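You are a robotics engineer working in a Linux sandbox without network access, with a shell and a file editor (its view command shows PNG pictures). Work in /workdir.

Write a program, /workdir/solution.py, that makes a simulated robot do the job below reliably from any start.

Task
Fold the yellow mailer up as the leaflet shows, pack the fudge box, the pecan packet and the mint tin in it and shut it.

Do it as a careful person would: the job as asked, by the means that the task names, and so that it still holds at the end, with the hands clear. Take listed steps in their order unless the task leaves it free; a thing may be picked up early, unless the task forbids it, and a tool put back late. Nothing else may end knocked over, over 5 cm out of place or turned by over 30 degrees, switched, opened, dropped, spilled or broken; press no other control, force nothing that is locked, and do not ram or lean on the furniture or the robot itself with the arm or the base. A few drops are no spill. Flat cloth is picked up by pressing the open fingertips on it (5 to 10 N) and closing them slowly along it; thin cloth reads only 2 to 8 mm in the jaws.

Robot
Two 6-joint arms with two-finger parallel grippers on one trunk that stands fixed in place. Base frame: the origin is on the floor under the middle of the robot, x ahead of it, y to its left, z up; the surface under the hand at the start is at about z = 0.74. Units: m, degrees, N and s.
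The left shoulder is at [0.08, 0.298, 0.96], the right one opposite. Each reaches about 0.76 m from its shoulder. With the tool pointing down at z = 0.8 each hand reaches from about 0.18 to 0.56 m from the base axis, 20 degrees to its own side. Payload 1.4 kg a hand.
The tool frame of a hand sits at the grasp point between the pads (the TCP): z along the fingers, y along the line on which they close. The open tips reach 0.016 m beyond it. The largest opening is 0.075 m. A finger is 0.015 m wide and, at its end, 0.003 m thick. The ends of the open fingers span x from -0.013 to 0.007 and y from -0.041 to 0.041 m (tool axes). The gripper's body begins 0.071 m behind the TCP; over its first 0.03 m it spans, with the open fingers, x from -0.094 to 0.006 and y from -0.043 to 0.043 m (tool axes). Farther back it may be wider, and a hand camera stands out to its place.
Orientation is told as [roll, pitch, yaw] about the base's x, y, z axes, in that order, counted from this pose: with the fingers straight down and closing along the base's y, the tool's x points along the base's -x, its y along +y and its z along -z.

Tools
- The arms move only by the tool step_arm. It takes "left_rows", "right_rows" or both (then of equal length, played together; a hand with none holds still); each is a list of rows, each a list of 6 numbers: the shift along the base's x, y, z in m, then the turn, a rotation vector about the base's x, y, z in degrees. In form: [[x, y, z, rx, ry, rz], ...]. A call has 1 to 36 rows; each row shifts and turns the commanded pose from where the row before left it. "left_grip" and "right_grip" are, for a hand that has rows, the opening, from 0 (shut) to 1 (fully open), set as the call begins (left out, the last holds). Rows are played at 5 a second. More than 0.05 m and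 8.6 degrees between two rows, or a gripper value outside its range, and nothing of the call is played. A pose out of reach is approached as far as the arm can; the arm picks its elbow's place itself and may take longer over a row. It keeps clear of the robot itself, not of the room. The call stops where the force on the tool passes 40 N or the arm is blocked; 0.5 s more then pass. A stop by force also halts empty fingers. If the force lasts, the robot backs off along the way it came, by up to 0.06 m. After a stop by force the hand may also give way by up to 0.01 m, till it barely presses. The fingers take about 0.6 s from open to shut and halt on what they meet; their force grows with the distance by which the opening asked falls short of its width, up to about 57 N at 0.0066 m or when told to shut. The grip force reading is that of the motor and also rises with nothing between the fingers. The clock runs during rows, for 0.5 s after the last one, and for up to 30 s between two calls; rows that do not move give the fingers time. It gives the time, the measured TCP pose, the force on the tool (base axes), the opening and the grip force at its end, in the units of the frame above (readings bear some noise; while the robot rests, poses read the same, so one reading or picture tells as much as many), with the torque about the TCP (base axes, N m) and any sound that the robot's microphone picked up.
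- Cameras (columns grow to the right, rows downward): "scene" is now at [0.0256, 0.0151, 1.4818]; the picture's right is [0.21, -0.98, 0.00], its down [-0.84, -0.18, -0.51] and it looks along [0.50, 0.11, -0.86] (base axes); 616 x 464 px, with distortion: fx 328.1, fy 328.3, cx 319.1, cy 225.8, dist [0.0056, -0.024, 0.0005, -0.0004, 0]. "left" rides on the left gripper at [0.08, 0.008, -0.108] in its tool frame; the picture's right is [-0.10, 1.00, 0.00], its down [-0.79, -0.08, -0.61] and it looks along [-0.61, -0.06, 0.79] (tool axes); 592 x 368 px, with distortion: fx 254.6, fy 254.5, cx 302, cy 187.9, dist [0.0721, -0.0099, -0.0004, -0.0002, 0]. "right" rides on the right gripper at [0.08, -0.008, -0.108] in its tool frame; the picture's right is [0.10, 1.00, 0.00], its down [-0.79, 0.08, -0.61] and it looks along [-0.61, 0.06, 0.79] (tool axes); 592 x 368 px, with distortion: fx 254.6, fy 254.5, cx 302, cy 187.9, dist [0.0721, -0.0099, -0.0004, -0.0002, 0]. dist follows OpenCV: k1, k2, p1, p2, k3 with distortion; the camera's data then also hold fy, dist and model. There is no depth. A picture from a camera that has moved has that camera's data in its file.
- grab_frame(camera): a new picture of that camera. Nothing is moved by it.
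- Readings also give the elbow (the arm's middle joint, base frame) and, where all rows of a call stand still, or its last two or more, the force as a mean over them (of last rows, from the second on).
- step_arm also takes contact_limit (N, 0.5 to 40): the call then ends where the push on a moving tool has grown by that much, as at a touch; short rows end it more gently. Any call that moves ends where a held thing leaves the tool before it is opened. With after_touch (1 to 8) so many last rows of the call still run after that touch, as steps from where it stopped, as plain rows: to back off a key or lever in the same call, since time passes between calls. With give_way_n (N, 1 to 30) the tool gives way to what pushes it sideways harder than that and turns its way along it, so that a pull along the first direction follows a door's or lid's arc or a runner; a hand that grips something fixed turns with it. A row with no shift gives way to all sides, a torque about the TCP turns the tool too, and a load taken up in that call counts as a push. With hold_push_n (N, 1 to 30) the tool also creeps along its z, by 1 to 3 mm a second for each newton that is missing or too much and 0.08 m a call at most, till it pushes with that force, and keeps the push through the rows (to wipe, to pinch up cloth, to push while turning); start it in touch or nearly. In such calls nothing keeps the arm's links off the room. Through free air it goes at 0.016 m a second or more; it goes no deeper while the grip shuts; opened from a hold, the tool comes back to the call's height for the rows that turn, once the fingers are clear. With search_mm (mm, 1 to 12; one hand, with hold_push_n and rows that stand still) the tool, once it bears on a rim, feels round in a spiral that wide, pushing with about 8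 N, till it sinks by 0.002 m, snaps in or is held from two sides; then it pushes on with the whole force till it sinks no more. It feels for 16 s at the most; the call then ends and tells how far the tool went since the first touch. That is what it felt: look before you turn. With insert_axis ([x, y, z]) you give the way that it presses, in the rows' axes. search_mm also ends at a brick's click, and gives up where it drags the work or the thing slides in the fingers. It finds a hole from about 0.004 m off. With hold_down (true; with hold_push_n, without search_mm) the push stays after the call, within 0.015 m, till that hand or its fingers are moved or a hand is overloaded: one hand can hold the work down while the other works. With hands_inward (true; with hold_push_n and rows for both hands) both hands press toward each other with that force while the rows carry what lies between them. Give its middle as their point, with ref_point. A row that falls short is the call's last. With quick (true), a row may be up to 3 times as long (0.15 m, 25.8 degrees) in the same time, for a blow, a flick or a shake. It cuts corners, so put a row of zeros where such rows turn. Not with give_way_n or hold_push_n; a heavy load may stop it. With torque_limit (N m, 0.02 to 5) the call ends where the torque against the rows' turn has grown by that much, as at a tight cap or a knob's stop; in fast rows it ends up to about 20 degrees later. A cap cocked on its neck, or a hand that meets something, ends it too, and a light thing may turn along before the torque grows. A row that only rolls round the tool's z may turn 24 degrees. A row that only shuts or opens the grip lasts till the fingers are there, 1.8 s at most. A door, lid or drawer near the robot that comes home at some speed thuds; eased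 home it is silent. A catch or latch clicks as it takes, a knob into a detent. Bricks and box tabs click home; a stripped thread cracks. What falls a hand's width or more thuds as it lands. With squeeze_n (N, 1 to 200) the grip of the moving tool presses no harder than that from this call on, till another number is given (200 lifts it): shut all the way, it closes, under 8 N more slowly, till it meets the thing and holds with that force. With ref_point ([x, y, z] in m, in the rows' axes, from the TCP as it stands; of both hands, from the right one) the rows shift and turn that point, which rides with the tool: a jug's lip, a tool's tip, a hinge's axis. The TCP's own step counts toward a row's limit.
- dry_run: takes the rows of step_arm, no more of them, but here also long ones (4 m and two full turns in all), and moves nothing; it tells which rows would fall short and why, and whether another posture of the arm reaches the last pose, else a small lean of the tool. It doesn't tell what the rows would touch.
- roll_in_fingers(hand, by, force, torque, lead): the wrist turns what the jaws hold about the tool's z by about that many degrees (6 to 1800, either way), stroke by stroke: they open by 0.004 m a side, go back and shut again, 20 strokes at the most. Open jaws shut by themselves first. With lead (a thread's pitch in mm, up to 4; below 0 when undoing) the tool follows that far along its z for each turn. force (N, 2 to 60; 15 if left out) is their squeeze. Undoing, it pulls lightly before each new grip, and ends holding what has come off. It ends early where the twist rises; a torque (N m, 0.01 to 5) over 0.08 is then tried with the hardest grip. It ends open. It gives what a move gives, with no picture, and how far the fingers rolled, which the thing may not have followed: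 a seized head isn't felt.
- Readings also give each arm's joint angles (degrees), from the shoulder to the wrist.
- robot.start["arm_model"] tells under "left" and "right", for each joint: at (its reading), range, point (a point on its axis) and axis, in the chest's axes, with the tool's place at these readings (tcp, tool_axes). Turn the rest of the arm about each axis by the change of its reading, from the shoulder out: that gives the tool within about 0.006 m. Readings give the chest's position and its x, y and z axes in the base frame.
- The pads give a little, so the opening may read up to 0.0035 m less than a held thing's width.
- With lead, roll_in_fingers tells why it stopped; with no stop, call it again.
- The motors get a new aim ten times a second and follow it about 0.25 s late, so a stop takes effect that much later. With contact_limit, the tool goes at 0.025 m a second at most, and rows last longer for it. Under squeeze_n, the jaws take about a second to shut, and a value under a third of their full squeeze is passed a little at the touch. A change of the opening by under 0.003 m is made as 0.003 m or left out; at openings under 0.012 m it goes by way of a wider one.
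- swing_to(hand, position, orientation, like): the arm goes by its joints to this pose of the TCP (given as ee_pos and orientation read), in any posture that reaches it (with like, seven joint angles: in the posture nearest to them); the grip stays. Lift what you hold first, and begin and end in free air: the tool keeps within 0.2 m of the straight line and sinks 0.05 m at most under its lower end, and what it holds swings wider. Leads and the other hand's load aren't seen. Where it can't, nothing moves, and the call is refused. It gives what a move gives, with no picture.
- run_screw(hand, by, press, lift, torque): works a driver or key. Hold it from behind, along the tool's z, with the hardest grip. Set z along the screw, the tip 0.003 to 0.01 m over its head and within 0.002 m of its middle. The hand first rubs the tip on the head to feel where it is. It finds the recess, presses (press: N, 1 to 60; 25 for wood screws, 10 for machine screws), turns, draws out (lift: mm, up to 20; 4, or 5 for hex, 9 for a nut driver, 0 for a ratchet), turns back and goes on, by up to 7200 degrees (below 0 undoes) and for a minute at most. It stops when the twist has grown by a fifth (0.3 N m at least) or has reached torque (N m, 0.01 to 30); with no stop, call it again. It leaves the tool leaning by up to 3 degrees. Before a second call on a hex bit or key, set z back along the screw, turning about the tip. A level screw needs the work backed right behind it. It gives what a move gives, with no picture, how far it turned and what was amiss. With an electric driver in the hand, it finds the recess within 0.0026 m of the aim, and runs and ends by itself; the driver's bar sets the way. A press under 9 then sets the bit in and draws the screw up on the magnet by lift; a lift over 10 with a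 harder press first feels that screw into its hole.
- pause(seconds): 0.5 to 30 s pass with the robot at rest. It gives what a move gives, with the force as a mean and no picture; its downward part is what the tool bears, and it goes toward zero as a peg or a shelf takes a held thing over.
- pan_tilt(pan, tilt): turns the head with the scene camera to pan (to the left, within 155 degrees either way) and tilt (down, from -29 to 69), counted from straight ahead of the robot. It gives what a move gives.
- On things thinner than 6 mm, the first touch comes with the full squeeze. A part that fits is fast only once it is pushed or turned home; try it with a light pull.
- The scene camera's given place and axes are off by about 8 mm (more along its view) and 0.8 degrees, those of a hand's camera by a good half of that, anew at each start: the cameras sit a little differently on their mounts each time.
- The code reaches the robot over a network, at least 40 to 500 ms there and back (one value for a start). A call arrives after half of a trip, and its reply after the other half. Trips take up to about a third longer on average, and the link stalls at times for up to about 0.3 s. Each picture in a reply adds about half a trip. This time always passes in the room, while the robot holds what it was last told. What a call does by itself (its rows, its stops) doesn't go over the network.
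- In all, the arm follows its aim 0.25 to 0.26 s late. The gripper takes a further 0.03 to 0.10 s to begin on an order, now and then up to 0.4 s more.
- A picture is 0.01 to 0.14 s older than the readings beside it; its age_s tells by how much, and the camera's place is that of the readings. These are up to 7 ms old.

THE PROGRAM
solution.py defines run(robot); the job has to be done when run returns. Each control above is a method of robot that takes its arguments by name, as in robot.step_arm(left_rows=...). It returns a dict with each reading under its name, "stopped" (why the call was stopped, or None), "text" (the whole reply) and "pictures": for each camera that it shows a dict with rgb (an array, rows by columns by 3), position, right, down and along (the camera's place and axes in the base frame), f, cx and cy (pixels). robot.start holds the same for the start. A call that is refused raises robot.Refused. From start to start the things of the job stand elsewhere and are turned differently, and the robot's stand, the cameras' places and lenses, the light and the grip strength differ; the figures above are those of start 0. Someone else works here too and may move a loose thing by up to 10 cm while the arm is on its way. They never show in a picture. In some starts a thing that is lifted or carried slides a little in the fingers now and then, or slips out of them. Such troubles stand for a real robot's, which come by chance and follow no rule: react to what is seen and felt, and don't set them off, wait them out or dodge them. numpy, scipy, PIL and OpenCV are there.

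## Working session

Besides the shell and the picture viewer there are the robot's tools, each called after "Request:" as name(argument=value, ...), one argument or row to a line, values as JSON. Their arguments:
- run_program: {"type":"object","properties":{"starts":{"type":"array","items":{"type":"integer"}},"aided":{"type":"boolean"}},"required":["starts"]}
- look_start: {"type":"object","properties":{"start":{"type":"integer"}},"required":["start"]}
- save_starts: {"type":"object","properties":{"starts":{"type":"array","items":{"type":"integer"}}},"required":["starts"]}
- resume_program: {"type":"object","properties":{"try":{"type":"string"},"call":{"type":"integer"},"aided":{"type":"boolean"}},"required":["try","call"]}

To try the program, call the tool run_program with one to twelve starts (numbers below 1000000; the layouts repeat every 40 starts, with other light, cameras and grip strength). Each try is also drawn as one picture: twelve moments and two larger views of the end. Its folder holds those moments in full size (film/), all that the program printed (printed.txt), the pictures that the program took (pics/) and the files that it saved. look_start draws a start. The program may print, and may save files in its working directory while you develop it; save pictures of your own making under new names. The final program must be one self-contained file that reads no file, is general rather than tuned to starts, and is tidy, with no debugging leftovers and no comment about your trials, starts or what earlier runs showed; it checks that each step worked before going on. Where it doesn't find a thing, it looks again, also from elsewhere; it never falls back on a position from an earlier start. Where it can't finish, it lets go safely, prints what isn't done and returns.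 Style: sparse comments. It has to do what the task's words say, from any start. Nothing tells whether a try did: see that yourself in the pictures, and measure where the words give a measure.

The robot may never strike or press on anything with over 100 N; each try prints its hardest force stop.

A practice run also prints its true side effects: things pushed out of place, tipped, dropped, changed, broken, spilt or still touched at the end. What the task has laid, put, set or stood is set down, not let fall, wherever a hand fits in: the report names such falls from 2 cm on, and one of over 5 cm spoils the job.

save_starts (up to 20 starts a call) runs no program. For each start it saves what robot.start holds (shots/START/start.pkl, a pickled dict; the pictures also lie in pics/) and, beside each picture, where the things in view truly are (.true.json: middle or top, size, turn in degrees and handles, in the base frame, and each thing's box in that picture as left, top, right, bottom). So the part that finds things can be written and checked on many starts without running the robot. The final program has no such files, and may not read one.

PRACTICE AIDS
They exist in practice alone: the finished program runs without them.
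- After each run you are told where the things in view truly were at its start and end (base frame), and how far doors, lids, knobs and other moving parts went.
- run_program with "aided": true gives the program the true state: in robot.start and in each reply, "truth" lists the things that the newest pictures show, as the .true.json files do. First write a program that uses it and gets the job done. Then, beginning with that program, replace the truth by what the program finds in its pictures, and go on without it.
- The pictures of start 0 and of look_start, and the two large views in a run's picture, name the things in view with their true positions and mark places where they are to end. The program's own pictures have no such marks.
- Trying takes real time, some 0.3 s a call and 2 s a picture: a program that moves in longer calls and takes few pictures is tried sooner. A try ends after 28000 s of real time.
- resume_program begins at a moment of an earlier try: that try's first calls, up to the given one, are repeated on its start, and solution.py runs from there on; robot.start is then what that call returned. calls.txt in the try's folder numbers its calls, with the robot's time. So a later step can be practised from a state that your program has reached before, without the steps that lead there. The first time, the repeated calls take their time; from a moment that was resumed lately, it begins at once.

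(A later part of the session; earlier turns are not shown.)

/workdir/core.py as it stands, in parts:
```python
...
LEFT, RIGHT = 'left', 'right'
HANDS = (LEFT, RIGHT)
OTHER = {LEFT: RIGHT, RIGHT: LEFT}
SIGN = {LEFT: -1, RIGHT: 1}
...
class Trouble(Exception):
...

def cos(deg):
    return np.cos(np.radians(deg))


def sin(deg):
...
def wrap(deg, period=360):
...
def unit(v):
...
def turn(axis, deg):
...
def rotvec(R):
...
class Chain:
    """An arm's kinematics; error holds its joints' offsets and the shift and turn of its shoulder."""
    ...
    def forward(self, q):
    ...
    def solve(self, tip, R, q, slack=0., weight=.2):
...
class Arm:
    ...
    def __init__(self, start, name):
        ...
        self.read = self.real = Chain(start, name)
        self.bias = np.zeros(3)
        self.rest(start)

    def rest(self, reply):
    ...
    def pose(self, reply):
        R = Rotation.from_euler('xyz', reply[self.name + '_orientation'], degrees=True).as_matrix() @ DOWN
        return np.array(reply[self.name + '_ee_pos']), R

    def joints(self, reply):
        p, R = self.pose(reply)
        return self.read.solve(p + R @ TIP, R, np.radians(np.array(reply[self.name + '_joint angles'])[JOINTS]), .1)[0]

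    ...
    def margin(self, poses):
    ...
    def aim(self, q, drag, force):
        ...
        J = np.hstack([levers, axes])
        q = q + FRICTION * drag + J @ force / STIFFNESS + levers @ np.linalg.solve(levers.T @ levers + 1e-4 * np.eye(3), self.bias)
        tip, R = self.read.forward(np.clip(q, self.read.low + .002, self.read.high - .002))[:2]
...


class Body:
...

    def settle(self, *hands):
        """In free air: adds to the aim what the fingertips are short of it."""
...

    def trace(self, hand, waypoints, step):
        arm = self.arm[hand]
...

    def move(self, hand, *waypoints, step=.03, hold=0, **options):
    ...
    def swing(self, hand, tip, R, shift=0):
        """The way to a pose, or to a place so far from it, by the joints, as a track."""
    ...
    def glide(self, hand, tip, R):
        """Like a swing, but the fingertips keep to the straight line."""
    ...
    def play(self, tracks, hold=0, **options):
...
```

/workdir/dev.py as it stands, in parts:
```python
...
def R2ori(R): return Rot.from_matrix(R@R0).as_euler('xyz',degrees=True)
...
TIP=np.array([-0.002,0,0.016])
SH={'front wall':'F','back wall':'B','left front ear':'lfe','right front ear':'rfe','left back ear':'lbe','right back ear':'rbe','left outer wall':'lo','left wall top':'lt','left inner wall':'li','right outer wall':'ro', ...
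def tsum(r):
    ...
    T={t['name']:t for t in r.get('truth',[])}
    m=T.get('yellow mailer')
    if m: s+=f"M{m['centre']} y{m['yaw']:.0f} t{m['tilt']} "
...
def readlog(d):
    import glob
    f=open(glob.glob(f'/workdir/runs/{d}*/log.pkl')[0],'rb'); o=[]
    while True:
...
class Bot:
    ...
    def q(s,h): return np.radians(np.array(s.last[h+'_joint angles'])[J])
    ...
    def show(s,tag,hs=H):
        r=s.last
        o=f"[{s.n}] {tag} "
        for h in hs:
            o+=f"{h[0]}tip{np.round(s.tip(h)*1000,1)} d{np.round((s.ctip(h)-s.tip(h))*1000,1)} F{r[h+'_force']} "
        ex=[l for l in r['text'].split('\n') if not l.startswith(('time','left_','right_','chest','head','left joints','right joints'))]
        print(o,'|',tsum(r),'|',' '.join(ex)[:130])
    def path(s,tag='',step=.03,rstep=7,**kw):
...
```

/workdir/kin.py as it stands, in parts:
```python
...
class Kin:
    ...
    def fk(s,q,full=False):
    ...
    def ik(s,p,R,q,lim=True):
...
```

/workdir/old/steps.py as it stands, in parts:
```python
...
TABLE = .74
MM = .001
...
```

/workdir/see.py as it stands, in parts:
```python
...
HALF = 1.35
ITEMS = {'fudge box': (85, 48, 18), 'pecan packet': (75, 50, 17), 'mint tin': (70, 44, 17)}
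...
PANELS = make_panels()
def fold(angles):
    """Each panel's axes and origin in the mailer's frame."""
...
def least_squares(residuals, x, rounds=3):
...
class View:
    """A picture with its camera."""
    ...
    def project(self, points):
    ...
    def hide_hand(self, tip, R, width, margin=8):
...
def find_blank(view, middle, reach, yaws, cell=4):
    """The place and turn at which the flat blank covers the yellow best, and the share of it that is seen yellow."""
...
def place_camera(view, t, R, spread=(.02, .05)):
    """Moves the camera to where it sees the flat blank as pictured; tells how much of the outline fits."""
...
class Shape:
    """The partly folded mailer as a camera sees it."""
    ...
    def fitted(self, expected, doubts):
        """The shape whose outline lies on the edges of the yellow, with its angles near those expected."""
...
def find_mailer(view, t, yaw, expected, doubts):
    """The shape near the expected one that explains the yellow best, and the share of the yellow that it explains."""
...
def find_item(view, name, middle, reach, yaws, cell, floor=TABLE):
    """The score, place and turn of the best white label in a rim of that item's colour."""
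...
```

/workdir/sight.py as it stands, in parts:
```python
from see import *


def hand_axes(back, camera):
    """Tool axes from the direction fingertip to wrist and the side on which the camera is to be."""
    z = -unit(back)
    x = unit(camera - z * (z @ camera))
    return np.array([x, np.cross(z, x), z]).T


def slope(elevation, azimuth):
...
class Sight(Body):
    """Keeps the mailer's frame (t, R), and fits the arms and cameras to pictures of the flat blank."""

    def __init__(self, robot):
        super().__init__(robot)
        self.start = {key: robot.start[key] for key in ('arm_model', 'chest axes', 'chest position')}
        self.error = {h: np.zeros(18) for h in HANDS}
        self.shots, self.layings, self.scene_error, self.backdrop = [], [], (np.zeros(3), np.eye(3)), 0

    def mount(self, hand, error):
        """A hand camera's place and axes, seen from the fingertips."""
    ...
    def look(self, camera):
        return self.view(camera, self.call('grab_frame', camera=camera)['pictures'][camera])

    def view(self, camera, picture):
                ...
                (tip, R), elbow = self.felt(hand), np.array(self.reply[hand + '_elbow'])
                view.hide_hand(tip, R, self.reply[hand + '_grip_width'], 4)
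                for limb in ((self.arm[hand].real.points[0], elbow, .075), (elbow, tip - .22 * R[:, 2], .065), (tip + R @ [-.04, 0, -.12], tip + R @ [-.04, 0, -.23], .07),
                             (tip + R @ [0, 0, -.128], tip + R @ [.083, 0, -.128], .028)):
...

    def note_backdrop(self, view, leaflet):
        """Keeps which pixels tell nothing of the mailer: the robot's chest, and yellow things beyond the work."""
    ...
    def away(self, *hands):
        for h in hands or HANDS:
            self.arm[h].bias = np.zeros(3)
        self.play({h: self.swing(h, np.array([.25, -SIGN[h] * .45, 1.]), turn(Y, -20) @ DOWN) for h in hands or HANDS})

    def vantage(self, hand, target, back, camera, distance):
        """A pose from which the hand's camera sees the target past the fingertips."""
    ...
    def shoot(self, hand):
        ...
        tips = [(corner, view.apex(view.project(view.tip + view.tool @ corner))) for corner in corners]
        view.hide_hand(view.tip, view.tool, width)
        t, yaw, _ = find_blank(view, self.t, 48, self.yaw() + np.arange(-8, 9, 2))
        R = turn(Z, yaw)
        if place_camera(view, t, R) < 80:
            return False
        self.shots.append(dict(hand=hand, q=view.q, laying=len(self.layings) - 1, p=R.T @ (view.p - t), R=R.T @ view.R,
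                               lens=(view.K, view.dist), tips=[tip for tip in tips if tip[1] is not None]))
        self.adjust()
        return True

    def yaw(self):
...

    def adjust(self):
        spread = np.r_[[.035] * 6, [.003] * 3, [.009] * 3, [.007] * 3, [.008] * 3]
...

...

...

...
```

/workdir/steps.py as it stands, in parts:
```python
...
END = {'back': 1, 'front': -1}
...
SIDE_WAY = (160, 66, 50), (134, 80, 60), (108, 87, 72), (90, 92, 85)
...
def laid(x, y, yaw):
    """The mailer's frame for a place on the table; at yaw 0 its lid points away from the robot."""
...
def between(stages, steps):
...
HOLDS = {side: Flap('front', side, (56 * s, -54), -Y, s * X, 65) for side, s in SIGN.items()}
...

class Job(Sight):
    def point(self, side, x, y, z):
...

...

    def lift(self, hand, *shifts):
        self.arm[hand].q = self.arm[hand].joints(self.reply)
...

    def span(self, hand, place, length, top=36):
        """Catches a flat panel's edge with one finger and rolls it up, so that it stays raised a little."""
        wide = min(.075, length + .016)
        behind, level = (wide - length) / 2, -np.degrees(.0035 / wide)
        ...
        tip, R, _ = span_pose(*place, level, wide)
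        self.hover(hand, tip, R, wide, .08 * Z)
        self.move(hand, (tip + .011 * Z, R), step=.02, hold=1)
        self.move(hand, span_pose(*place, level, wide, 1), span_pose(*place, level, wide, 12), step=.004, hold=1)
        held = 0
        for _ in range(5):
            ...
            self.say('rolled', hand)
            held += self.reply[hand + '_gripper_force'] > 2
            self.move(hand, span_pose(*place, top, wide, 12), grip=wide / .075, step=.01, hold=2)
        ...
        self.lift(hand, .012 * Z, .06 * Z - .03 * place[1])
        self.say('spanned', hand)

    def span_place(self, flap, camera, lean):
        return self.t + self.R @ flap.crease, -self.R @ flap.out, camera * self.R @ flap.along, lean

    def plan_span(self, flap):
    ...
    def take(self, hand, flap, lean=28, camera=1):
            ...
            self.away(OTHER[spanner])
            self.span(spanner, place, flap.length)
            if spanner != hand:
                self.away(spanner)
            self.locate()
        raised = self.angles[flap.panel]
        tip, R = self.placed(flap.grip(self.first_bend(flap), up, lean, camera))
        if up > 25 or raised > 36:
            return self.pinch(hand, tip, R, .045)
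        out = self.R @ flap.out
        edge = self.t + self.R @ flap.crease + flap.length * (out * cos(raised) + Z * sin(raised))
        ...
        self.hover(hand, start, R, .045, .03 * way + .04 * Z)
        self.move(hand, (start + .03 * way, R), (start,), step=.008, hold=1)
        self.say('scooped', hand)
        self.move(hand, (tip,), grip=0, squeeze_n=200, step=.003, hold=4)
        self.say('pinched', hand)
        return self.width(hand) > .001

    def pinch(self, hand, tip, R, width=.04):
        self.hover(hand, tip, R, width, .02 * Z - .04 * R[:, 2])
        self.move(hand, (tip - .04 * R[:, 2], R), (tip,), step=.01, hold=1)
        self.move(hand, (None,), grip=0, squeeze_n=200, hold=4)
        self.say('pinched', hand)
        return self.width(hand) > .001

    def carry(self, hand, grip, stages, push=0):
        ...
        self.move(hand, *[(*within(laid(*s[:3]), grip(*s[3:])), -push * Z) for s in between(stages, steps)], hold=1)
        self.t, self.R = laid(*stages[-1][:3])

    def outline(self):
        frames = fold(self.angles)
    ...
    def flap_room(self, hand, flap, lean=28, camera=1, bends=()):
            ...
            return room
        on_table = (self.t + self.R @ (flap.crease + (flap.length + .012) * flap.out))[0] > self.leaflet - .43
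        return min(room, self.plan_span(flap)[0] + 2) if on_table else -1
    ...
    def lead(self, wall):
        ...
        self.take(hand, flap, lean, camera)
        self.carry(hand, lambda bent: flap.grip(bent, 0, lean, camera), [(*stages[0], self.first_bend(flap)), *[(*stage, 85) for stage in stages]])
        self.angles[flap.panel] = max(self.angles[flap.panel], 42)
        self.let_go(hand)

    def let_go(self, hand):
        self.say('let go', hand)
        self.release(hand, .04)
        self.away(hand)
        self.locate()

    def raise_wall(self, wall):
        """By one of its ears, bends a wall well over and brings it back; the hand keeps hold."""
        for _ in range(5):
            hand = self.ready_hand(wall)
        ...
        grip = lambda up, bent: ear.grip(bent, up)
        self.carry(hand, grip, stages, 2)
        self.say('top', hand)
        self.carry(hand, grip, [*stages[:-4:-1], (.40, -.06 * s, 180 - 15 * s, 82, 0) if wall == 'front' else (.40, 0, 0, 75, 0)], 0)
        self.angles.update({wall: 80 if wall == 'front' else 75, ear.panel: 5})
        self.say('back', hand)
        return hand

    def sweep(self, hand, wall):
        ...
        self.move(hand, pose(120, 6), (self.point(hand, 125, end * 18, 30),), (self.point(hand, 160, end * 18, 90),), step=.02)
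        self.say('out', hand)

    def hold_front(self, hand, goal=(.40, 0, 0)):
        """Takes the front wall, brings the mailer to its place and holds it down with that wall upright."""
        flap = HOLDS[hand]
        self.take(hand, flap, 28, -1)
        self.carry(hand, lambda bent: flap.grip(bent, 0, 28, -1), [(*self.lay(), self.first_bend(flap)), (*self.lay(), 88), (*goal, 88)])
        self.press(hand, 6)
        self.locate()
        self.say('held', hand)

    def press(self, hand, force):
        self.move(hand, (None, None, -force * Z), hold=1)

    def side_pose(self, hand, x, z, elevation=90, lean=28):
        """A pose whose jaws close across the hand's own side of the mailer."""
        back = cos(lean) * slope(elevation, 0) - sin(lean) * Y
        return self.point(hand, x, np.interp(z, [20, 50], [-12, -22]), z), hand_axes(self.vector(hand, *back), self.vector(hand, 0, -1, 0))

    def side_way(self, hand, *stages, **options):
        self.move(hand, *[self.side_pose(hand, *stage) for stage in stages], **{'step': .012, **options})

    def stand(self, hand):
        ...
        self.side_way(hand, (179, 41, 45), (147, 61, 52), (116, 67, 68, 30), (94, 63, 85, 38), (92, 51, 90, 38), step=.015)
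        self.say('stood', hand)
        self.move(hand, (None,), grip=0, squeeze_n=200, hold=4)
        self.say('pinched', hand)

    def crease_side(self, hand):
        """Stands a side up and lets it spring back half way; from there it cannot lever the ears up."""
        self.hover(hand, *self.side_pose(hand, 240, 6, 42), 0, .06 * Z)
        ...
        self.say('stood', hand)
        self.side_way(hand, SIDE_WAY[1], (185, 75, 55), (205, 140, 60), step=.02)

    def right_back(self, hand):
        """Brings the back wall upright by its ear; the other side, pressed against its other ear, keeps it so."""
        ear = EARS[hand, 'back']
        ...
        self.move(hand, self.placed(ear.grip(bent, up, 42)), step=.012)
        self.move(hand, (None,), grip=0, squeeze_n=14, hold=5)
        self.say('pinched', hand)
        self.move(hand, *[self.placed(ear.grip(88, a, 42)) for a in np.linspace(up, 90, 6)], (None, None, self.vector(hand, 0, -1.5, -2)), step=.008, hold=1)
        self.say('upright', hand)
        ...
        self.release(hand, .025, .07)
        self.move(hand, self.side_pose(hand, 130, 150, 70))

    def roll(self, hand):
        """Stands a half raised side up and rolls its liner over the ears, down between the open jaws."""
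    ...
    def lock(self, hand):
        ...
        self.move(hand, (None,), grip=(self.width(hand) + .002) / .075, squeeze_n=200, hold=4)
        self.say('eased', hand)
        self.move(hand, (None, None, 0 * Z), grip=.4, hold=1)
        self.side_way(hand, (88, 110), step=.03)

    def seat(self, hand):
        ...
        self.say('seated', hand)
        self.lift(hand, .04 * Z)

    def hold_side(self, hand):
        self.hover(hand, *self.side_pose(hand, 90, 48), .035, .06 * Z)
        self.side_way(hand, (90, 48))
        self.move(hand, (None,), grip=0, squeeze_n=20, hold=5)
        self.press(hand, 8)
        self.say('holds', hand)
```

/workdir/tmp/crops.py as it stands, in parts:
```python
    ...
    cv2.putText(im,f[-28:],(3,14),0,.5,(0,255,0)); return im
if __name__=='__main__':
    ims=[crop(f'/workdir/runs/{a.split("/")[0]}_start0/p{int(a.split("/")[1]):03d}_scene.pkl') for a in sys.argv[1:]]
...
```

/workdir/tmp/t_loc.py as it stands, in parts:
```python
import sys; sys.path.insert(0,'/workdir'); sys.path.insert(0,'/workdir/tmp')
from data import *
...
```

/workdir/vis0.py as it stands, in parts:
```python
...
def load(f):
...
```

```bash
cd /workdir; python3 - <<'E'
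s=open('sight.py').read()
s=s.replace("(elbow, tip - .22 * R[:, 2], .065), (tip + R @ [-.04, 0, -.12], tip + R @ [-.04, 0, -.23], .07),","(elbow, tip + R @ [-.04, 0, -.25], .07), (tip + R @ [-.04, 0, -.13], tip + R @ [-.06, 0, -.22], .08),")
s=s.replace("self.shots, self.layings, self.scene_error, self.backdrop = [], [], (np.zeros(3), np.eye(3)), 0","self.scene_error, self.backdrop = (np.zeros(3), np.eye(3)), 0\n        self.angles, self.doubts = dict.fromkeys(PANELS, 0.), {}")
s=s.replace("laying=len(self.layings) - 1, ","")
s=s.replace('''        view.hide_hand(view.tip, view.tool, width)
        t, yaw, _''','''        view.hide_hand(view.tip, view.tool, width)
        t, yaw, _''')
s=s.replace('''        if place_camera(view, t, R) < 80:
            return False
        self.shots.append(dict(hand=hand, q=view.q, p=R.T @ (view.p - t), R=R.T @ view.R,
                               lens=(view.K, view.dist), tips=[tip for tip in tips if tip[1] is not None]))
        self.adjust()
        return True
''','''        if place_camera(view, t, R) >= 80:
            return dict(hand=hand, q=view.q, p=R.T @ (view.p - t), R=R.T @ view.R, lens=(view.K, view.dist), tips=[tip for tip in tips if tip[1] is not None])
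''')
a=s.index('    def adjust(')
s=s[:a]+'''    def adjust(self, shots, seen_from_above):
        """Fits the arms' errors and the blank's place to the hand cameras' shots."""
        spread = np.r_[[.035] * 6, [.003] * 3, [.009] * 3, [.007] * 3, [.008] * 3]
        lens = View.__new__(View)

        def unpack(x):
            return dict(zip(HANDS, x[:36].reshape(2, 18) * spread)), seen_from_above.t + np.r_[.02 * x[36:38], 0], turn(Z, seen_from_above.yaw + 3 * x[38])

        def residuals(x):
            errors, t, R = unpack(x)
            chains, parts = {h: Chain(self.start, h, errors[h][:12]) for h in HANDS}, [x / 1.5]
            for shot in shots:
                tip, tool = chains[shot['hand']].forward(shot['q'])[:2]
                (lens.p, lens.R), (lens.K, lens.dist) = self.mount(shot['hand'], errors[shot['hand']]), shot['lens']
                seen = R @ shot['R'] @ lens.R.T
                parts += [(t + R @ shot['p'] - seen @ lens.p - tip) / .002, rotvec(seen @ tool.T) / .008]
                parts += [(lens.project(corner) - pixel) / .7 for corner, pixel in shot['tips']]
            return np.concatenate(parts)
        self.error, self.t, self.R = unpack(least_squares(residuals, np.zeros(39), 5))
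        for h in HANDS:
            self.arm[h].real = Chain(self.start, h, self.error[h][:12])

    def survey(self):
        """Finds the flat blank and the leaflet from above, then fits both arms and all cameras to the blank."""
        self.away()
        scene = self.look('scene')
        t, yaw, share = find_blank(scene, (.42, 0), 320, range(0, 360, 4))
        if share < .65:
            raise Trouble('the flat mailer is not in sight')
        self.find_leaflet(scene)
        blank, shots = Shape(scene, t, yaw, self.angles).fitted(self.angles, {}), []
        self.t, self.R = blank.t, turn(Z, blank.yaw)
        for hand in HANDS:
            s = -SIGN[hand]
            for elevation, azimuth, camera, distance in VANTAGES:
                for pull in (0, .04, .08, .12):
                    target = self.t + self.R @ [0, .02, 0] + pull * unit((self.arm[hand].real.points[0] - self.t) * [1, 1, 0])
                    try:
                        self.play({hand: self.swing(hand, *self.vantage(hand, target, slope(elevation, s * azimuth), slope(0, s * camera), distance))}, 3, **{hand + '_grip': 1})
                    except OutOfReach:
                        continue
                    shot = self.shoot(hand)
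                    if apart(find_mailer(self.look('scene'), blank.t, blank.yaw, self.angles, {})[0], blank.t, blank.yaw) > 12:
                        raise Moved('the mailer has moved')
                    if shot:
                        shots.append(shot)
                        self.adjust(shots, blank)
                    break
            self.away(hand)
            if sum(shot['hand'] == hand for shot in shots) < 2:
                raise Trouble(f'the {hand} camera does not see the mailer')
        scene = self.look('scene')
        if apart(find_mailer(scene, blank.t, blank.yaw, self.angles, {})[0], blank.t, blank.yaw) > 4:
            raise Moved('the mailer has moved')
        place_camera(scene, self.t, self.R, (.01, .025))
        self.scene_error = scene.p - scene.told[0], scene.R @ scene.told[1].T
        self.find_leaflet(scene)

    def find_leaflet(self, scene):
        score, foot = find_leaflet(scene)
        if score < .8:
            raise Trouble('the leaflet is not in sight')
        self.foot, self.leaflet, self.edge = foot, foot[:, 0].min(), foot[:, 0].mean() - .46
        self.note_backdrop(scene, foot)

    def expect(self, panel, angle, doubt=3):
        self.angles[panel], self.doubts[panel] = angle, doubt

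    def locate(self):
        """Finds the mailer and the angles of its doubtful panels from above; tells how far it is from where it was thought to be."""
        shape, share = find_mailer(self.look('scene'), self.t, self.yaw(), self.angles, self.doubts)
        self.seen(shape, share)
        if share < .6:
            raise Trouble('the mailer does not look as it should')
        moved = apart(shape, self.t, self.yaw())
        self.t, self.R = shape.t, turn(Z, shape.yaw)
        self.angles.update({name: shape.angles[name] for name, doubt in self.doubts.items() if doubt > 5})
        self.doubts = {name: min(doubt, 10) for name, doubt in self.doubts.items()}
        return moved
'''
s=s.replace('''from see import *

''','''from see import *

VANTAGES = (55, 90, 180, .13), (75, 150, 120, .1), (55, 135, 230, .11), (70, 110, 70, .11), (40, 80, 170, .14)


def apart(shape, t, yaw):
    """How far, in mm, the mailer's flaps lie from where that place and turn would have them."""
    return np.linalg.norm(shape.t - t) / MM + 2 * abs(wrap(shape.yaw - yaw))

''')
open('sight.py','w').write(s)

s=open('core.py').read()
s=s.replace('''def cos(deg)''','''class Moved(Trouble):
    pass


def cos(deg)''')
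a=s.index('    def settle('); b=s.index('    def trace(')
s=s[:a]+s[b:]
s=s.replace("        self.bias = np.zeros(3)\n","").replace(" + levers @ np.linalg.solve(levers.T @ levers + 1e-4 * np.eye(3), self.bias)","")
open('core.py','w').write(s)
s=open('sight.py').read()
s=s.replace('''        for h in hands or HANDS:
            self.arm[h].bias = np.zeros(3)
''','')
open('sight.py','w').write(s)

s=open('steps.py').read()
s=s.replace('class Job(Sight):','class Folder(Sight):')
s=s.replace('''    def lift(self, hand, *shifts):''','''    def check_place(self):
        if self.locate() > 14:
            raise Moved('the mailer has moved')

    def lift(self, hand, *shifts):''')
s=s.replace('''    def span(self, hand, place, length, top=36):
        """Catches a flat panel's edge with one finger and rolls it up, so that it stays raised a little."""
        wide = min(.075, length + .016)''','''    def span(self, hand, flap, place, top=36):
        """Catches a flat panel's edge with one finger and rolls it up, so that it stays raised a little."""
        length = flap.length
        wide = min(.075, length + .016)''')
s=s.replace('''        self.hover(hand, tip, R, wide, .08 * Z)
''','''        self.hover(hand, tip, R, wide, .08 * Z)
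        if not self.holder:
            self.check_place()
''')
s=s.replace('''        self.say('spanned', hand)
''','''        self.say('spanned', hand)
        if not held:
            raise Trouble(f'the edge of the {flap.panel} was not caught')
        self.expect(flap.panel, 17)
''')
s=s.replace('''            self.span(spanner, place, flap.length)
            if spanner != hand:
                self.away(spanner)
            self.locate()
        raised = self.angles[flap.panel]
        tip, R = self.placed(flap.grip(self.first_bend(flap), up, lean, camera))
        if up > 25 or raised > 36:
            return self.pinch(hand, tip, R, .045)
''','''            self.span(spanner, flap, place)
            if spanner != hand:
                self.away(spanner)
            self.locate()
        raised = self.angles[flap.panel]
        tip, R = self.placed(flap.grip(self.first_bend(flap), up, lean, camera))
        if up > 25 or raised > 36:
            self.hover(hand, tip, R, .045, .02 * Z - .04 * R[:, 2])
            self.check_place()
            self.move(hand, (tip - .04 * R[:, 2], R), (tip,), step=.01, hold=1)
            return self.pinch(hand, flap.panel)
''')
s=s.replace('''        self.move(hand, (start + .03 * way, R), (start,), step=.008, hold=1)
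        self.say('scooped', hand)
        self.move(hand, (tip,), grip=0, squeeze_n=200, step=.003, hold=4)
        self.say('pinched', hand)
        return self.width(hand) > .001

    def pinch(self, hand, tip, R, width=.04):
        self.hover(hand, tip, R, width, .02 * Z - .04 * R[:, 2])
        self.move(hand, (tip - .04 * R[:, 2], R), (tip,), step=.01, hold=1)
        self.move(hand, (None,), grip=0, squeeze_n=200, hold=4)
        self.say('pinched', hand)
        return self.width(hand) > .001
''','''        self.check_place()
        self.move(hand, (start + .03 * way, R), (start,), step=.008, hold=1)
        self.say('scooped', hand)
        self.doubts[flap.panel] = 20
        self.pinch(hand, flap.panel, tip)

    def pinch(self, hand, panel, tip=None, squeeze=200):
        self.move(hand, (tip,), grip=0, squeeze_n=squeeze, step=.003, hold=4 + (squeeze < 200))
        self.say('pinched', hand)
        self.check_hold(hand, panel)

    def check_hold(self, hand, panel):
        if self.width(hand) < .001:
            raise Trouble(f'the {panel} is not in the fingers')
''')
s=s.replace('''        self.t, self.R = laid(*stages[-1][:3])
''','''        self.t, self.R = laid(*stages[-1][:3])
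        self.check_hold(hand, 'mailer')
''')
s=s.replace("[0] > self.leaflet - .43","[0] > self.edge + .02")
s=s.replace('''        self.carry(hand, lambda bent: flap.grip(bent, 0, lean, camera), [(*stages[0], self.first_bend(flap)), *[(*stage, 85) for stage in stages]])
        self.angles[flap.panel] = max(self.angles[flap.panel], 42)
''','''        stages = [(*stages[0], self.first_bend(flap)), *[(*stage, 85) for stage in stages]]
        self.expect(flap.panel, max(self.angles[flap.panel], 42), 3 if self.angles[flap.panel] > 60 else 10)
        self.carry(hand, lambda bent: flap.grip(bent, 0, lean, camera), stages)
''')
s=s.replace('''        self.release(hand, .04)
        self.away(hand)
        self.locate()
''','''        self.release(hand, .04)
        self.holder = None
        self.away(hand)
        self.locate()
''')
s=s.replace('''        """By one of its ears, bends a wall well over and brings it back; the hand keeps hold."""
        for _ in range(5):''','''        """By one of its ears, bends a wall well over and brings it back."""
        for _ in range(5):''')
s=s.replace('''        self.carry(hand, grip, stages, 2)
''','''        self.doubts.update({wall: 35, ear.panel: 20})
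        self.carry(hand, grip, stages, 2)
''')
s=s.replace('''        self.angles.update({wall: 80 if wall == 'front' else 75, ear.panel: 5})
        self.say('back', hand)
        return hand
''','''        self.expect(wall, 72, 3 if wall == 'front' else 12)
        self.expect(ear.panel, 5, 10 if wall == 'back' else 3)
        self.say('back', hand)
        self.let_go(hand)
''')
s=s.replace('''        self.say('out', hand)

''','''        self.say('out', hand)
        self.expect(f'{hand} {wall} ear', 76)

''')
s=s.replace('''        flap = HOLDS[hand]
        self.take''','''        if self.holder == hand:
            return
        if self.holder:
            self.let_go(self.holder)
        flap = HOLDS[hand]
        self.take''')
s=s.replace('''        self.press(hand, 6)
        self.locate()
        self.say('held', hand)
''','''        self.press(hand, 6)
        self.holder, self.angles['front'] = hand, 88
        self.locate()
        self.say('held', hand)

    def fold_ears(self, hand):
        self.hold_front(OTHER[hand])
        if self.angles[hand + ' liner'] < 10:
            self.span(hand, LINERS[hand], self.span_place(LINERS[hand], -1, 8))
        for wall in ('back', 'front'):
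            self.locate()
            self.sweep(hand, wall)
        if hand == LEFT:
            self.away(hand)
''')
s=s.replace("        self.holder = None\n        self.away(hand)\n","        self.holder, self.angles['front'] = None, min(self.angles['front'], 75)\n        self.away(hand)\n")
s=s.replace('''        self.say('stood', hand)
        self.move(hand, (None,), grip=0, squeeze_n=200, hold=4)
        self.say('pinched', hand)
''','''        self.say('stood', hand)
        self.doubts[hand + ' wall'] = 30
        self.pinch(hand, 'side wall')
        self.expect(hand + ' wall', 88)
        self.press(hand, 8)
''')
s=s.replace('''        self.side_way(hand, SIDE_WAY[1], (185, 75, 55), (205, 140, 60), step=.02)
''','''        self.side_way(hand, SIDE_WAY[1], (185, 75, 55), (205, 140, 60), step=.02)
        self.expect(hand + ' wall', 45)
''')
s=s.replace('''        self.move(hand, (None,), grip=0, squeeze_n=14, hold=5)
        self.say('pinched', hand)
''','''        self.pinch(hand, ear.panel, squeeze=14)
''')
s=s.replace('''        self.move(hand, self.side_pose(hand, 130, 150, 70))
''','''        self.move(hand, self.side_pose(hand, 130, 150, 70))
        self.expect('back', 86, 10)
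''')
s=s.replace('''        self.say('eased', hand)
''','''        self.say('eased', hand)
        self.clicked = 'click' in self.reply['text']
''')
s=s.replace('''        self.lift(hand, .04 * Z)

''','''        self.lift(hand, .04 * Z)
        for panel, angle in (('wall', 90), ('rim', 87), ('liner', 92)):
            self.expect(f'{hand} {panel}', angle, 1)
        for wall in END:
            self.expect(wall, 90, 2)

''')
s=s.replace('''        self.move(hand, (None,), grip=0, squeeze_n=20, hold=5)
        self.press(hand, 8)
        self.say('holds', hand)
''','''        self.pinch(hand, 'side wall', squeeze=20)
        self.press(hand, 8)
        self.say('holds', hand)

    def fold_sides(self):
        self.hold_front(LEFT)
        self.locate()
        self.stand(RIGHT)
        self.release(LEFT, .04)
        self.holder = RIGHT
        self.locate()
        self.crease_side(LEFT)
        self.locate()
        self.right_back(LEFT)
        self.locate()
        self.roll(LEFT)
        self.lock(LEFT)
        self.seat(LEFT)
        self.locate()
        self.hold_side(LEFT)
        self.release(RIGHT, .04, .03)
        self.move(RIGHT, self.side_pose(RIGHT, 130, 150, 70))
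        self.expect('right wall', 46)
        self.holder = LEFT
        self.locate()
        self.roll(RIGHT)
        self.lock(RIGHT)
        self.seat(RIGHT)
        self.away(RIGHT)
        self.slide(LEFT)

    def slide(self, hand):
        """Slides the box, held by a side, to where its lid is in reach, and lets go."""
        tip, R = self.side_pose(hand, 90, 48)
        grip = self.R.T @ (tip - self.t), self.R.T @ R
        self.press(hand, 0)
        self.carry(hand, lambda: grip, [self.lay(), (.43, 0, 0)])
        self.release(hand, .03, .06)
        self.holder = None
        self.away(hand)
        self.locate()
''')
open('steps.py','w').write(s)
E
cat > pack.py <<'E'
from steps import *

LEAN = 33


def grasp(middle, yaw, lean):
    """The grip across an item whose underside has this middle; the hand leans along it, toward yaw."""
    along = slope(0, yaw)
    return middle + (.006 + .0065 * abs(sin(lean))) * Z - .005 * sin(lean) * along, hand_axes(Z * cos(lean) + along * sin(lean), along)


class Packer(Folder):
    def views(self):
        yield self.look('scene')
        for x, y in ((.27, .42), (.3, .25), (.52, .33)):
            for hand in HANDS:
                pose = self.vantage(hand, np.array([x, -SIGN[hand] * y, TABLE]), Z, -X if x > .4 else SIGN[hand] * -Y, .2)
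                if self.arm[hand].margin([pose]) > 0:
                    self.play({hand: self.swing(hand, *pose)}, 2, **{hand + '_grip': 1})
                    view = self.look(hand)
                    self.away(hand)
                    yield view

    def spot(self, *names):
        """Where these items lie on the table: the middle of the underside and the turn."""
        found = {}
        for view in self.views():
            for name in set(names) - set(found):
                reach = (self.leaflet - .1) / 2 / MM
                _, middle, yaw = find_item(view, name, (.13 + MM * reach, 0), (reach, 600), range(0, 180, 12), 3)
                score, middle, yaw = find_item(view, name, middle, 6, yaw + np.arange(-10, 11, 2), 1)
                self.seen_item(name, score, middle, yaw)
                if score > 1.15:
                    found[name] = middle, yaw
            if len(found) == len(names):
                self.items.update(found)
                return
        raise Trouble(f'the {min(set(names) - set(found))} is not in sight')

    def grasp_room(self, hand, middle, yaw, lean):
        tip, R = grasp(middle, yaw, lean)
        return self.arm[hand].margin([(tip, R), (tip + .035 * Z, R), (tip - .06 * R[:, 2], R)])

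    def plan_grasp(self, name, leans):
        middle, yaw = self.items[name]
        hands = HANDS if middle[1] > 0 else HANDS[::-1]
        for hand in hands[:1 + (abs(middle[1]) < .1)]:
            for lean in leans:
                room, best = max((self.grasp_room(hand, middle, a, lean), a) for a in (yaw, yaw + 180))
                if room > (3 if lean != LEAN else 6):
                    return hand, best, lean

    def pick(self, name, hand, yaw, lean):
        middle = self.items[name][0]
        tip, R = grasp(middle, yaw, lean)
        self.hover(hand, tip, R, .075, .1 * Z - .03 * R[:, 2])
        self.move(hand, (tip - .06 * R[:, 2], R), hold=1)
        score, middle, yaw = find_item(self.look(hand), name, middle, 20, yaw + np.arange(-10, 11, 2), 1)
        self.seen_item(name, score, middle, yaw)
        if score < 1:
            raise Moved(f'the {name} is not where it was')
        tip, R = grasp(middle, yaw, lean)
        self.move(hand, (tip - .03 * R[:, 2], R), (tip,), step=.02, hold=1)
        self.move(hand, (None,), grip=0, squeeze_n=15, hold=6)
        self.say('grip', hand)
        self.check_load(hand, name)
        self.loaded = True
        self.move(hand, (tip + .032 * Z,), step=.02)

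    def check_load(self, hand, name):
        if abs(self.width(hand) - MM * ITEMS[name][1]) > .006:
            raise Trouble(f'the {name} is not in the fingers')

    def set_down(self, hand, name, middle, yaw, lean):
        tip, R = grasp(middle, yaw, lean)
        self.move(hand, (tip + .01 * Z, R), (tip - .002 * Z,), (None, None, -2 * Z), step=.01, hold=1)
        self.say('set', hand)
        self.check_load(hand, name)
        if self.tip(hand)[2] > tip[2] + .009:
            return False
        self.loaded = False
        self.move(hand, (tip, R, 0 * Z), grip=(ITEMS[name][1] + 16) / 75, squeeze_n=200, hold=3)
        return True

    def clearance(self, middle):
        """How far a place is beyond the room that the flat blank needs where it lies and where it is turned."""
        if self.angles['front'] > 25:
            return np.linalg.norm(middle - self.t) - .25
        blank = self.t + self.outline() @ self.R.T
        return min(np.linalg.norm(middle[:2] - (.38, 0)) - .36, np.linalg.norm((blank - middle)[:, :2], axis=1).min() - .09)

    def berth(self, name, hand, lean):
        """A free place at that hand's side, where it can set the item down now and take it for packing later."""
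        others = np.array([middle for other, (middle, _) in self.items.items() if other != name] + [np.zeros(3)])
        places = [np.array([x, -SIGN[hand] * y, TABLE]) for x in np.arange(self.edge + .06, self.leaflet - .07, .02) for y in np.arange(.3, .47, .02)]
        places = [p for p in places if np.linalg.norm(others - p, axis=1).min() > .105]
        for place in sorted(places, key=lambda p: np.linalg.norm(p - self.items[name][0]) - 8 * min(self.clearance(p), .02)):
            yaw = 180 + 20 * SIGN[hand]
            if self.grasp_room(hand, place, yaw, LEAN) > 14 and self.grasp_room(hand, place, yaw, lean) > 5:
                return place, yaw
        raise Trouble(f'there is no room for the {name}')

    def rake(self, name):
        """Draws an item that no hand can grip to where one can."""
        middle, yaw = self.items[name]
        hand = LEFT if middle[1] > 0 else RIGHT
        way = (self.arm[hand].real.points[0] + .36 * X - middle) * [1, 1, 0]
        heading = np.degrees(np.arctan2(way[1], way[0]))
        half = MM * min(ITEMS[name][0] / max(abs(cos(heading - yaw)), .01), ITEMS[name][1] / max(abs(sin(heading - yaw)), .01)) / 2
        for lean in (0, 20, 30, 40, 50, 56):
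            start = middle - unit(way) * (half + .014 + .014 * np.tan(np.radians(lean))) + .005 * Z
            end = start + unit(way) * min(.11, np.linalg.norm(way) + .015)
            for camera in (90, -90):
                R = hand_axes(slope(90 - lean, heading), slope(0, heading + camera))
                if start[0] < self.leaflet - .01 and self.arm[hand].margin([(start, R), (start + .04 * Z, R), (end, R)]) > 3:
                    self.hover(hand, start, R, 0, .08 * Z + .05 * unit(way))
                    self.move(hand, (start + .04 * Z, R), (start,), (end,), step=.01, hold=1)
                    self.say('raked', hand)
                    self.lift(hand, .02 * Z - .008 * unit(way), .08 * Z)
                    return self.away(hand)
        raise Trouble(f'the {name} is out of reach')

    def park(self, name):
        for _ in range(4):
            plan = self.plan_grasp(name, (0, 12, 24, 40, -15))
            if plan:
                break
            self.rake(name)
            self.spot(name)
        else:
            raise Trouble(f'the {name} is out of reach')
        hand, _, lean = plan
        place, yaw = self.berth(name, hand, lean)
        self.pick(name, *plan)
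        self.play({hand: self.glide(hand, *grasp(place + .032 * Z, yaw, lean))})
        if not self.set_down(hand, name, place, yaw, lean):
            raise Trouble(f'the {name} does not come down')
        self.lift(hand, .08 * Z)
        self.away(hand)
        self.items[name] = place, yaw

    def clear_table(self):
        self.locate()
        self.spot(*ITEMS)
        for name in sorted(ITEMS, key=lambda name: self.clearance(self.items[name][0])):
            middle = self.items[name][0]
            if self.clearance(middle) < -.01 and self.clearance(self.berth(name, LEFT if middle[1] > 0 else RIGHT, 0)[0]) > self.clearance(middle) + .02:
                self.park(name)

    def pack(self, name, floor):
        """Lays an item into the box, on what lies there, with its underside so many mm above the table."""
        self.spot(name)
        if not self.plan_grasp(name, [LEAN]):
            self.park(name)
            self.spot(name)
        plan = self.plan_grasp(name, [LEAN])
        if not plan:
            raise Trouble(f'the {name} does not lie as it should')
        hand = plan[0]
        self.pick(name, *plan)
        self.locate()

        def at(x, y, z):
            return grasp(self.point(hand, x, y, z), self.yaw() - 90, LEAN)
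        self.play({hand: self.glide(hand, *at(240, -20, 32))})
        self.move(hand, at(170, -20, 38), at(150, -20, 82), at(20, -20, 82), at(0, -5, 82))
        self.move(hand, at(0, 4, 78), step=.01, hold=1)
        self.say('over', hand)
        self.look(hand)
        if not self.set_down(hand, name, self.point(hand, 0, 4, floor), self.yaw() - 90, LEAN):
            raise Trouble(f'the {name} does not come down')
        self.move(hand, at(0, 0, floor + 30), at(0, -20, 90), at(160, -30, 110), step=.025)
        self.away(hand)
        del self.items[name]
E
cat > job.py <<'E'
from pack import *


def wing_grip(hand, bent, lid, lean=54):
    s = SIGN[hand]
    R, t = fold({'back': 89, 'lid': lid, hand + ' wing': bent})[hand + ' wing']
    return MM * (t + R @ [120 * s, 186, 0]), hand_axes(R @ (s * X * cos(lean) + Y * sin(lean)), -R @ Y), R[:, 2]


def outside(panel, x, depth, lid, flap=0):
    """A point on the outer face of the lid or its flap, so far from the crease, and the way into that face."""
    R, t = fold({'back': 89, 'lid': lid, 'flap': flap})[panel]
    return MM * (t + R @ [x, PANELS[panel][1][1] + depth, -2.5]), R[:, 2]


class Job(Packer):
    def __init__(self, robot):
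        super().__init__(robot)
        self.holder, self.items = None, {}

    def both(self, ways, hold=0, step=.03, **options):
        self.play({h: self.trace(h, way, step) for h, way in ways.items()}, hold, **options)

    def leave_wing(self, hand, width):
        self.move(hand, (None, None, 0 * Z), grip=width / .075, hold=3)
        tip, R = self.arm[hand].place()
        tip = tip - .035 * R[:, 2]
        self.move(hand, (tip,), (tip + self.vector(hand, .06, .005, .01),), (self.point(hand, 200, -50, 150), self.axes(hand, 45, -50)), step=.02)

    def fold_wings(self):
        """Folds both wings in, brings the lid down till they are in the box, and creases it."""
        def wing(hand, bent, lid):
            tip, R, inward = wing_grip(hand, bent, lid)
            if hand == LEFT and bent > 55:
                R = turn(unit(np.cross(inward, -R[:, 2])), (bent - 55) * .68) @ R
                tip = tip + .0085 * unit(R[:, 1] * (R[:, 1] @ inward))
            return *self.placed((tip, R)), self.R @ inward * bent * .03 - 1.5 * Z

        def on_lid(lid, push):
            tip, inward = outside('lid', -20, 75, lid)
            return *self.placed((tip, hand_axes(slope(55, 180), -X))), push * self.R @ inward
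        self.locate()
        grips = {h: wing(h, 0, 0)[:2] for h in HANDS}
        self.play({h: self.swing(h, tip, R, -.06 * R[:, 2]) for h, (tip, R) in grips.items()}, left_grip=.5, right_grip=.5)
        self.check_place()
        self.both({h: [grips[h]] for h in HANDS}, 1, .012)
        self.both({h: [(None,)] for h in HANDS}, 4, left_grip=0, right_grip=0, squeeze_n=200)
        self.say('pinched', *HANDS)
        for hand in HANDS:
            self.check_hold(hand, hand + ' wing')
        for stages, options in (([(0, 0, 0), (54, 54, 0)], {}), ([(56, 56, 0), (97, 93, 0)], {'left_grip': .02 / .075}), ([(97, 93, 0), (97, 93, 42)], {})):
            self.both({h: [wing(h, stage[k], stage[2]) for stage in between(stages, (5, 5, 3))] for k, h in enumerate(HANDS)}, 1, **options)
            self.say('folded', *HANDS)
        self.press(RIGHT, 1.5)
        self.leave_wing(LEFT, .03)
        tip, R, inward = on_lid(40, 1)
        self.move(LEFT, (self.point(LEFT, 170, 30, 170), R), (tip - .025 * inward,), grip=0)
        self.move(LEFT, on_lid(40, 0), on_lid(43, 1), step=.008, hold=1)
        self.say('on', *HANDS)
        self.leave_wing(RIGHT, .018)
        self.move(LEFT, *[on_lid(lid, lid / 25) for lid in range(48, 89, 5)], on_lid(88, 5), hold=2)
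        self.say('down', LEFT)
        self.move(LEFT, *[on_lid(lid, 0) for lid in range(83, 30, -7)], (self.point(LEFT, 150, 40, 180),))
        self.expect('lid', 62)
        for hand in HANDS:
            self.expect(hand + ' wing', 88)
        self.away()
        self.locate()
        self.say('wings')

    def brace(self):
        """Plants the left fingertips on the table behind the box, as a stop for it."""
        tip, R = self.placed((MM * np.array([22, 86, 3]), hand_axes(slope(66, 180), -X)))
        self.hover(LEFT, tip, R, 0, self.vector(LEFT, .03, .01, .1))
        self.move(LEFT, (tip + self.vector(LEFT, .005, .005, .015), R), (tip,), (None, None, -12 * Z), step=.015, hold=1)
        self.say('planted', LEFT)

    def bend_flap(self):
        """Bends the flat flap by pressing it down over the front wall."""
        def pose(lid, flap, push=1):
            tip, inward = outside('flap', 5, 42, lid, flap)
            return *self.placed((tip - .003 * inward, hand_axes(slope(np.interp(flap, [0, 80], [50, 34]), -60), np.array([.3, -1, 0])))), push * np.interp(flap, [0, 20, 80], [1.5, 3.5, 5.5]) * self.R @ inward
        tip, R, _ = pose(61, 0)
        self.hover(RIGHT, tip, R, 0, .04 * Z)
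        self.move(RIGHT, (tip, R), *[pose(*stage) for stage in between([(61, 0), (86, 0), (86, 41), (84, 61)], (3, 6))], step=.01, hold=1)
        self.say('bent', *HANDS)
        self.move(RIGHT, self.in_front(-110, 75), self.in_front(-140, 100), step=.015)
        self.expect('flap', 23)

    def in_front(self, y, z, push=0, down=0):
        return self.point(RIGHT, -7, y, z), self.axes(RIGHT, 45, -50), self.vector(RIGHT, 0, push, -down)

    def tuck(self):
        """Creases the flap by its edge, pushes it in over the front wall by its face, and presses the lid home."""
        at = self.in_front

        def face(lid, flap, down):
            tip, inward = outside('flap', 0, 37, lid, flap)
            return self.t + self.R @ (tip + .001 * inward - MM * np.array([7, 4, 2])), None, self.R @ (inward * np.interp(flap, [50, 100], [0, 4.2]) - down * Z)
        self.move(LEFT, (None, None, self.vector(LEFT, 0, -1.5, -14)), hold=1)
        self.move(RIGHT, at(-125, 88), step=.02)
        self.say('before', RIGHT)
        for pose in (at(-102, 84, 1.5), at(-90, 68, 3.5), at(-76, 57, 4), at(-68, 56, 4)):
            self.move(RIGHT, pose, step=.006, hold=1)
            self.say('edge', *HANDS)
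        self.move(RIGHT, at(-85, 58), at(-115, 85), at(-105, 135), at(-76, 130), step=.015)
        for stages in (((54, 48, 0), (54, 85, 0)), ((54, 85, 0), (51, 113, 0)), ((51, 113, 0), (58, 113, 1.5)), ((58, 113, 1.5), (67, 110, 2.5))):
            self.move(RIGHT, *[face(*stage) for stage in between(stages, (3, 6, 5))], hold=1)
            self.say('face', *HANDS)
        self.move(RIGHT, at(-66, 72), at(-85, 90), at(-70, 130), at(-28, 130), step=.01)
        self.say('back', RIGHT)
        self.move(RIGHT, at(-30, 100, 0, 2), at(-34, 70, 0, 5), at(-34, 70, 0, 12), step=.008, hold=3)
        self.say('shut', *HANDS)
        self.lift(RIGHT, .01 * Z, .07 * Z)

    def shut(self):
        self.brace()
        self.bend_flap()
        self.t = self.t + self.R @ [0, .004, 0]
        self.tuck()
        self.lift(LEFT, self.vector(LEFT, .03, .01, .1))
        self.away()
        self.expect('lid', 90)
        self.expect('flap', 88)
        self.locate()
        self.play({RIGHT: self.swing(RIGHT, *self.vantage(RIGHT, self.point(RIGHT, 40, 0, 60), self.vector(RIGHT, *slope(50, 0)), self.vector(RIGHT, 1, 0, 0), .13))}, 2, right_grip=1)
        self.look(RIGHT)
        self.away()

    def recover(self):
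        """Opens the hands where they are, takes them clear and looks where the mailer has got to."""
        for hand in HANDS:
            self.arm[hand].rest(self.reply)
            if self.tip(hand)[2] < .97:
                self.loaded = False
                self.release(hand, min(self.width(hand) + .025, .075), .03)
                self.lift(hand, .04 * Z)
        self.holder = None
        self.away()

    def insist(self, step, *args, tries=3):
        for attempt in range(tries):
            try:
                if attempt and step != self.survey:
                    self.locate()
                self.note('STEP', step.__name__, *args)
                return step(*args)
            except Trouble as trouble:
                self.note('TROUBLE', step.__name__, trouble)
                if attempt == tries - 1:
                    raise
                self.recover()

    def work(self):
        self.call('pan_tilt', pan=0, tilt=60)
        self.insist(self.survey)
        self.surveyed()
        self.insist(self.clear_table, tries=5)
        for wall in ('front', 'back'):
            self.insist(self.raise_wall, wall)
        for hand in HANDS:
            self.insist(self.fold_ears, hand)
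        self.insist(self.fold_sides, tries=1)
        floor = 2 * HALF
        for name, size in ITEMS.items():
            self.insist(self.pack, name, floor)
            floor += size[2]
        self.insist(self.fold_wings, tries=1)
        self.insist(self.shut, tries=1)
E
cat > dbg.py <<'E'
import sys,pickle,glob,os,time,traceback,datetime
from core import *
from dev import tsum,SH
np.set_printoptions(precision=4,suppress=True,linewidth=200)
def readlog(d):
    f=open(sorted(glob.glob(f'/workdir/runs/{d}*/log.pkl'))[0],'rb'); o=[]
    while True:
        try: o.append(pickle.load(f))
        except Exception: return o
class Dbg:
    def dinit(s,resume=None):
        s.n=0; s.log=open('log.pkl','wb'); s.fake=type(s.robot).__name__=='Fake'; s.digest=[]; s.wall0=datetime.datetime.now()
        if resume:
            L=readlog(resume[0]); last=[e for e in L if e['n']<=resume[1] and e['name']!='state' or e['n']==resume[1] and len(resume)>2 and e['args']==resume[2]][-1]
            last=[e for e in L if e['n']<=resume[1]][-1] if len(resume)==2 else last
            pickle.dump(last,s.log)
            s.__dict__.update(last['d']); s.n=resume[1]; s.digest=[]
            b=glob.glob(f'/workdir/runs/{resume[0]}*/backdrop.pkl')
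            if b: s.backdrop=pickle.load(open(b[0],'rb')); pickle.dump(s.backdrop,open('backdrop.pkl','wb'))
            if s.fake:
                for h in HANDS: s.robot.c[h]=list(s.arm[h].command); s.robot.q[h]=s.arm[h].q
    def dump(s,name='state',a=None):
        d={k:v for k,v in s.__dict__.items() if k not in('robot','log','n','fake','backdrop','digest','wall0')}; d['reply']={k:v for k,v in s.reply.items() if k not in('pictures','arm_model')}
        pickle.dump(dict(n=s.n,name=name,args=a,d=d),s.log); s.log.flush()
    def call(s,name,**a):
        r=super().call(name,**a); s.n+=1
        s.dump(name,a)
        if name=='grab_frame' and not s.fake:
            p=r['pictures'][a['camera']]; pickle.dump(p,open(f"p{s.n:03d}_{a['camera']}.pkl",'wb'))
        ex=' '.join(l for l in r['text'].split('\n') if not l.startswith(('time','left_','right_','chest','head','left joints','right joints')))
        if ex.strip() and name!='grab_frame': print(f'  <{s.n}>',ex[:200])
        return r
    def say(s,tag,*hs):
        o=f'[{s.n}] {tag} '
        for h in hs:
            t=s.tip(h); e=s.arm[h].place()[0]-t; F=np.array(s.reply[h+'_force'])
            if hasattr(s,'R'): t,e,F=s.R.T@(t-s.t),s.R.T@e,s.R.T@F
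            o+=f'{h[0]}{np.round(t*1e3).astype(int)} e{np.round(e*1e3).astype(int)} F{np.round(F).astype(int)} w{s.reply[h+"_grip_width"]*1e3:.1f}/{s.reply[h+"_gripper_force"]:.0f} '.replace('  ',' ').replace('  ',' ').replace('[ ','[')
        print(o,'|',tsum(s.reply)); s.dump()
    def truthpose(s):
        for t in s.reply.get('truth',[]):
            if t['name']=='yellow mailer': return np.array([*t['centre'][:2],.74]),turn(Z,t['yaw'])
    def surveyed(s):
        s.gauge=(np.zeros(3),np.eye(3))
        if s.truthpose(): t,R=s.truthpose(); G=s.R@R.T; s.gauge=(s.t-G@t,G); s.note('SURVEY gauge',(s.t-t)*1e3,np.degrees(rotvec(G))[2:],'foot',s.foot[:,:2].ravel())
        pickle.dump(s.backdrop,open('backdrop.pkl','wb'))
    def note(s,*a):
        o=f"[{s.n}] {s.reply.get('time',0):.0f}s "+' '.join(str(np.round(np.array(x,float),2) if isinstance(x,(tuple,np.ndarray)) else x) for x in a); print(o); s.dump('state',str(a[0]))
        if a[0] in('TROUBLE','END'): s.digest.append(o+' | '+tsum(s.reply))
    def seen(s,shape,share):
        o=f'[{s.n}] see q{share:.2f} '
        if s.truthpose() and hasattr(s,'gauge'):
            t,R=s.truthpose(); t,R=s.gauge[0]+s.gauge[1]@t,s.gauge[1]@R
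            e=R.T@(shape.t-t)*1e3; a=wrap(shape.yaw-np.degrees(np.arctan2(R[1,0],R[0,0]))); o+=f'err({e[0]:.1f},{e[1]:.1f},{a:.1f}) '
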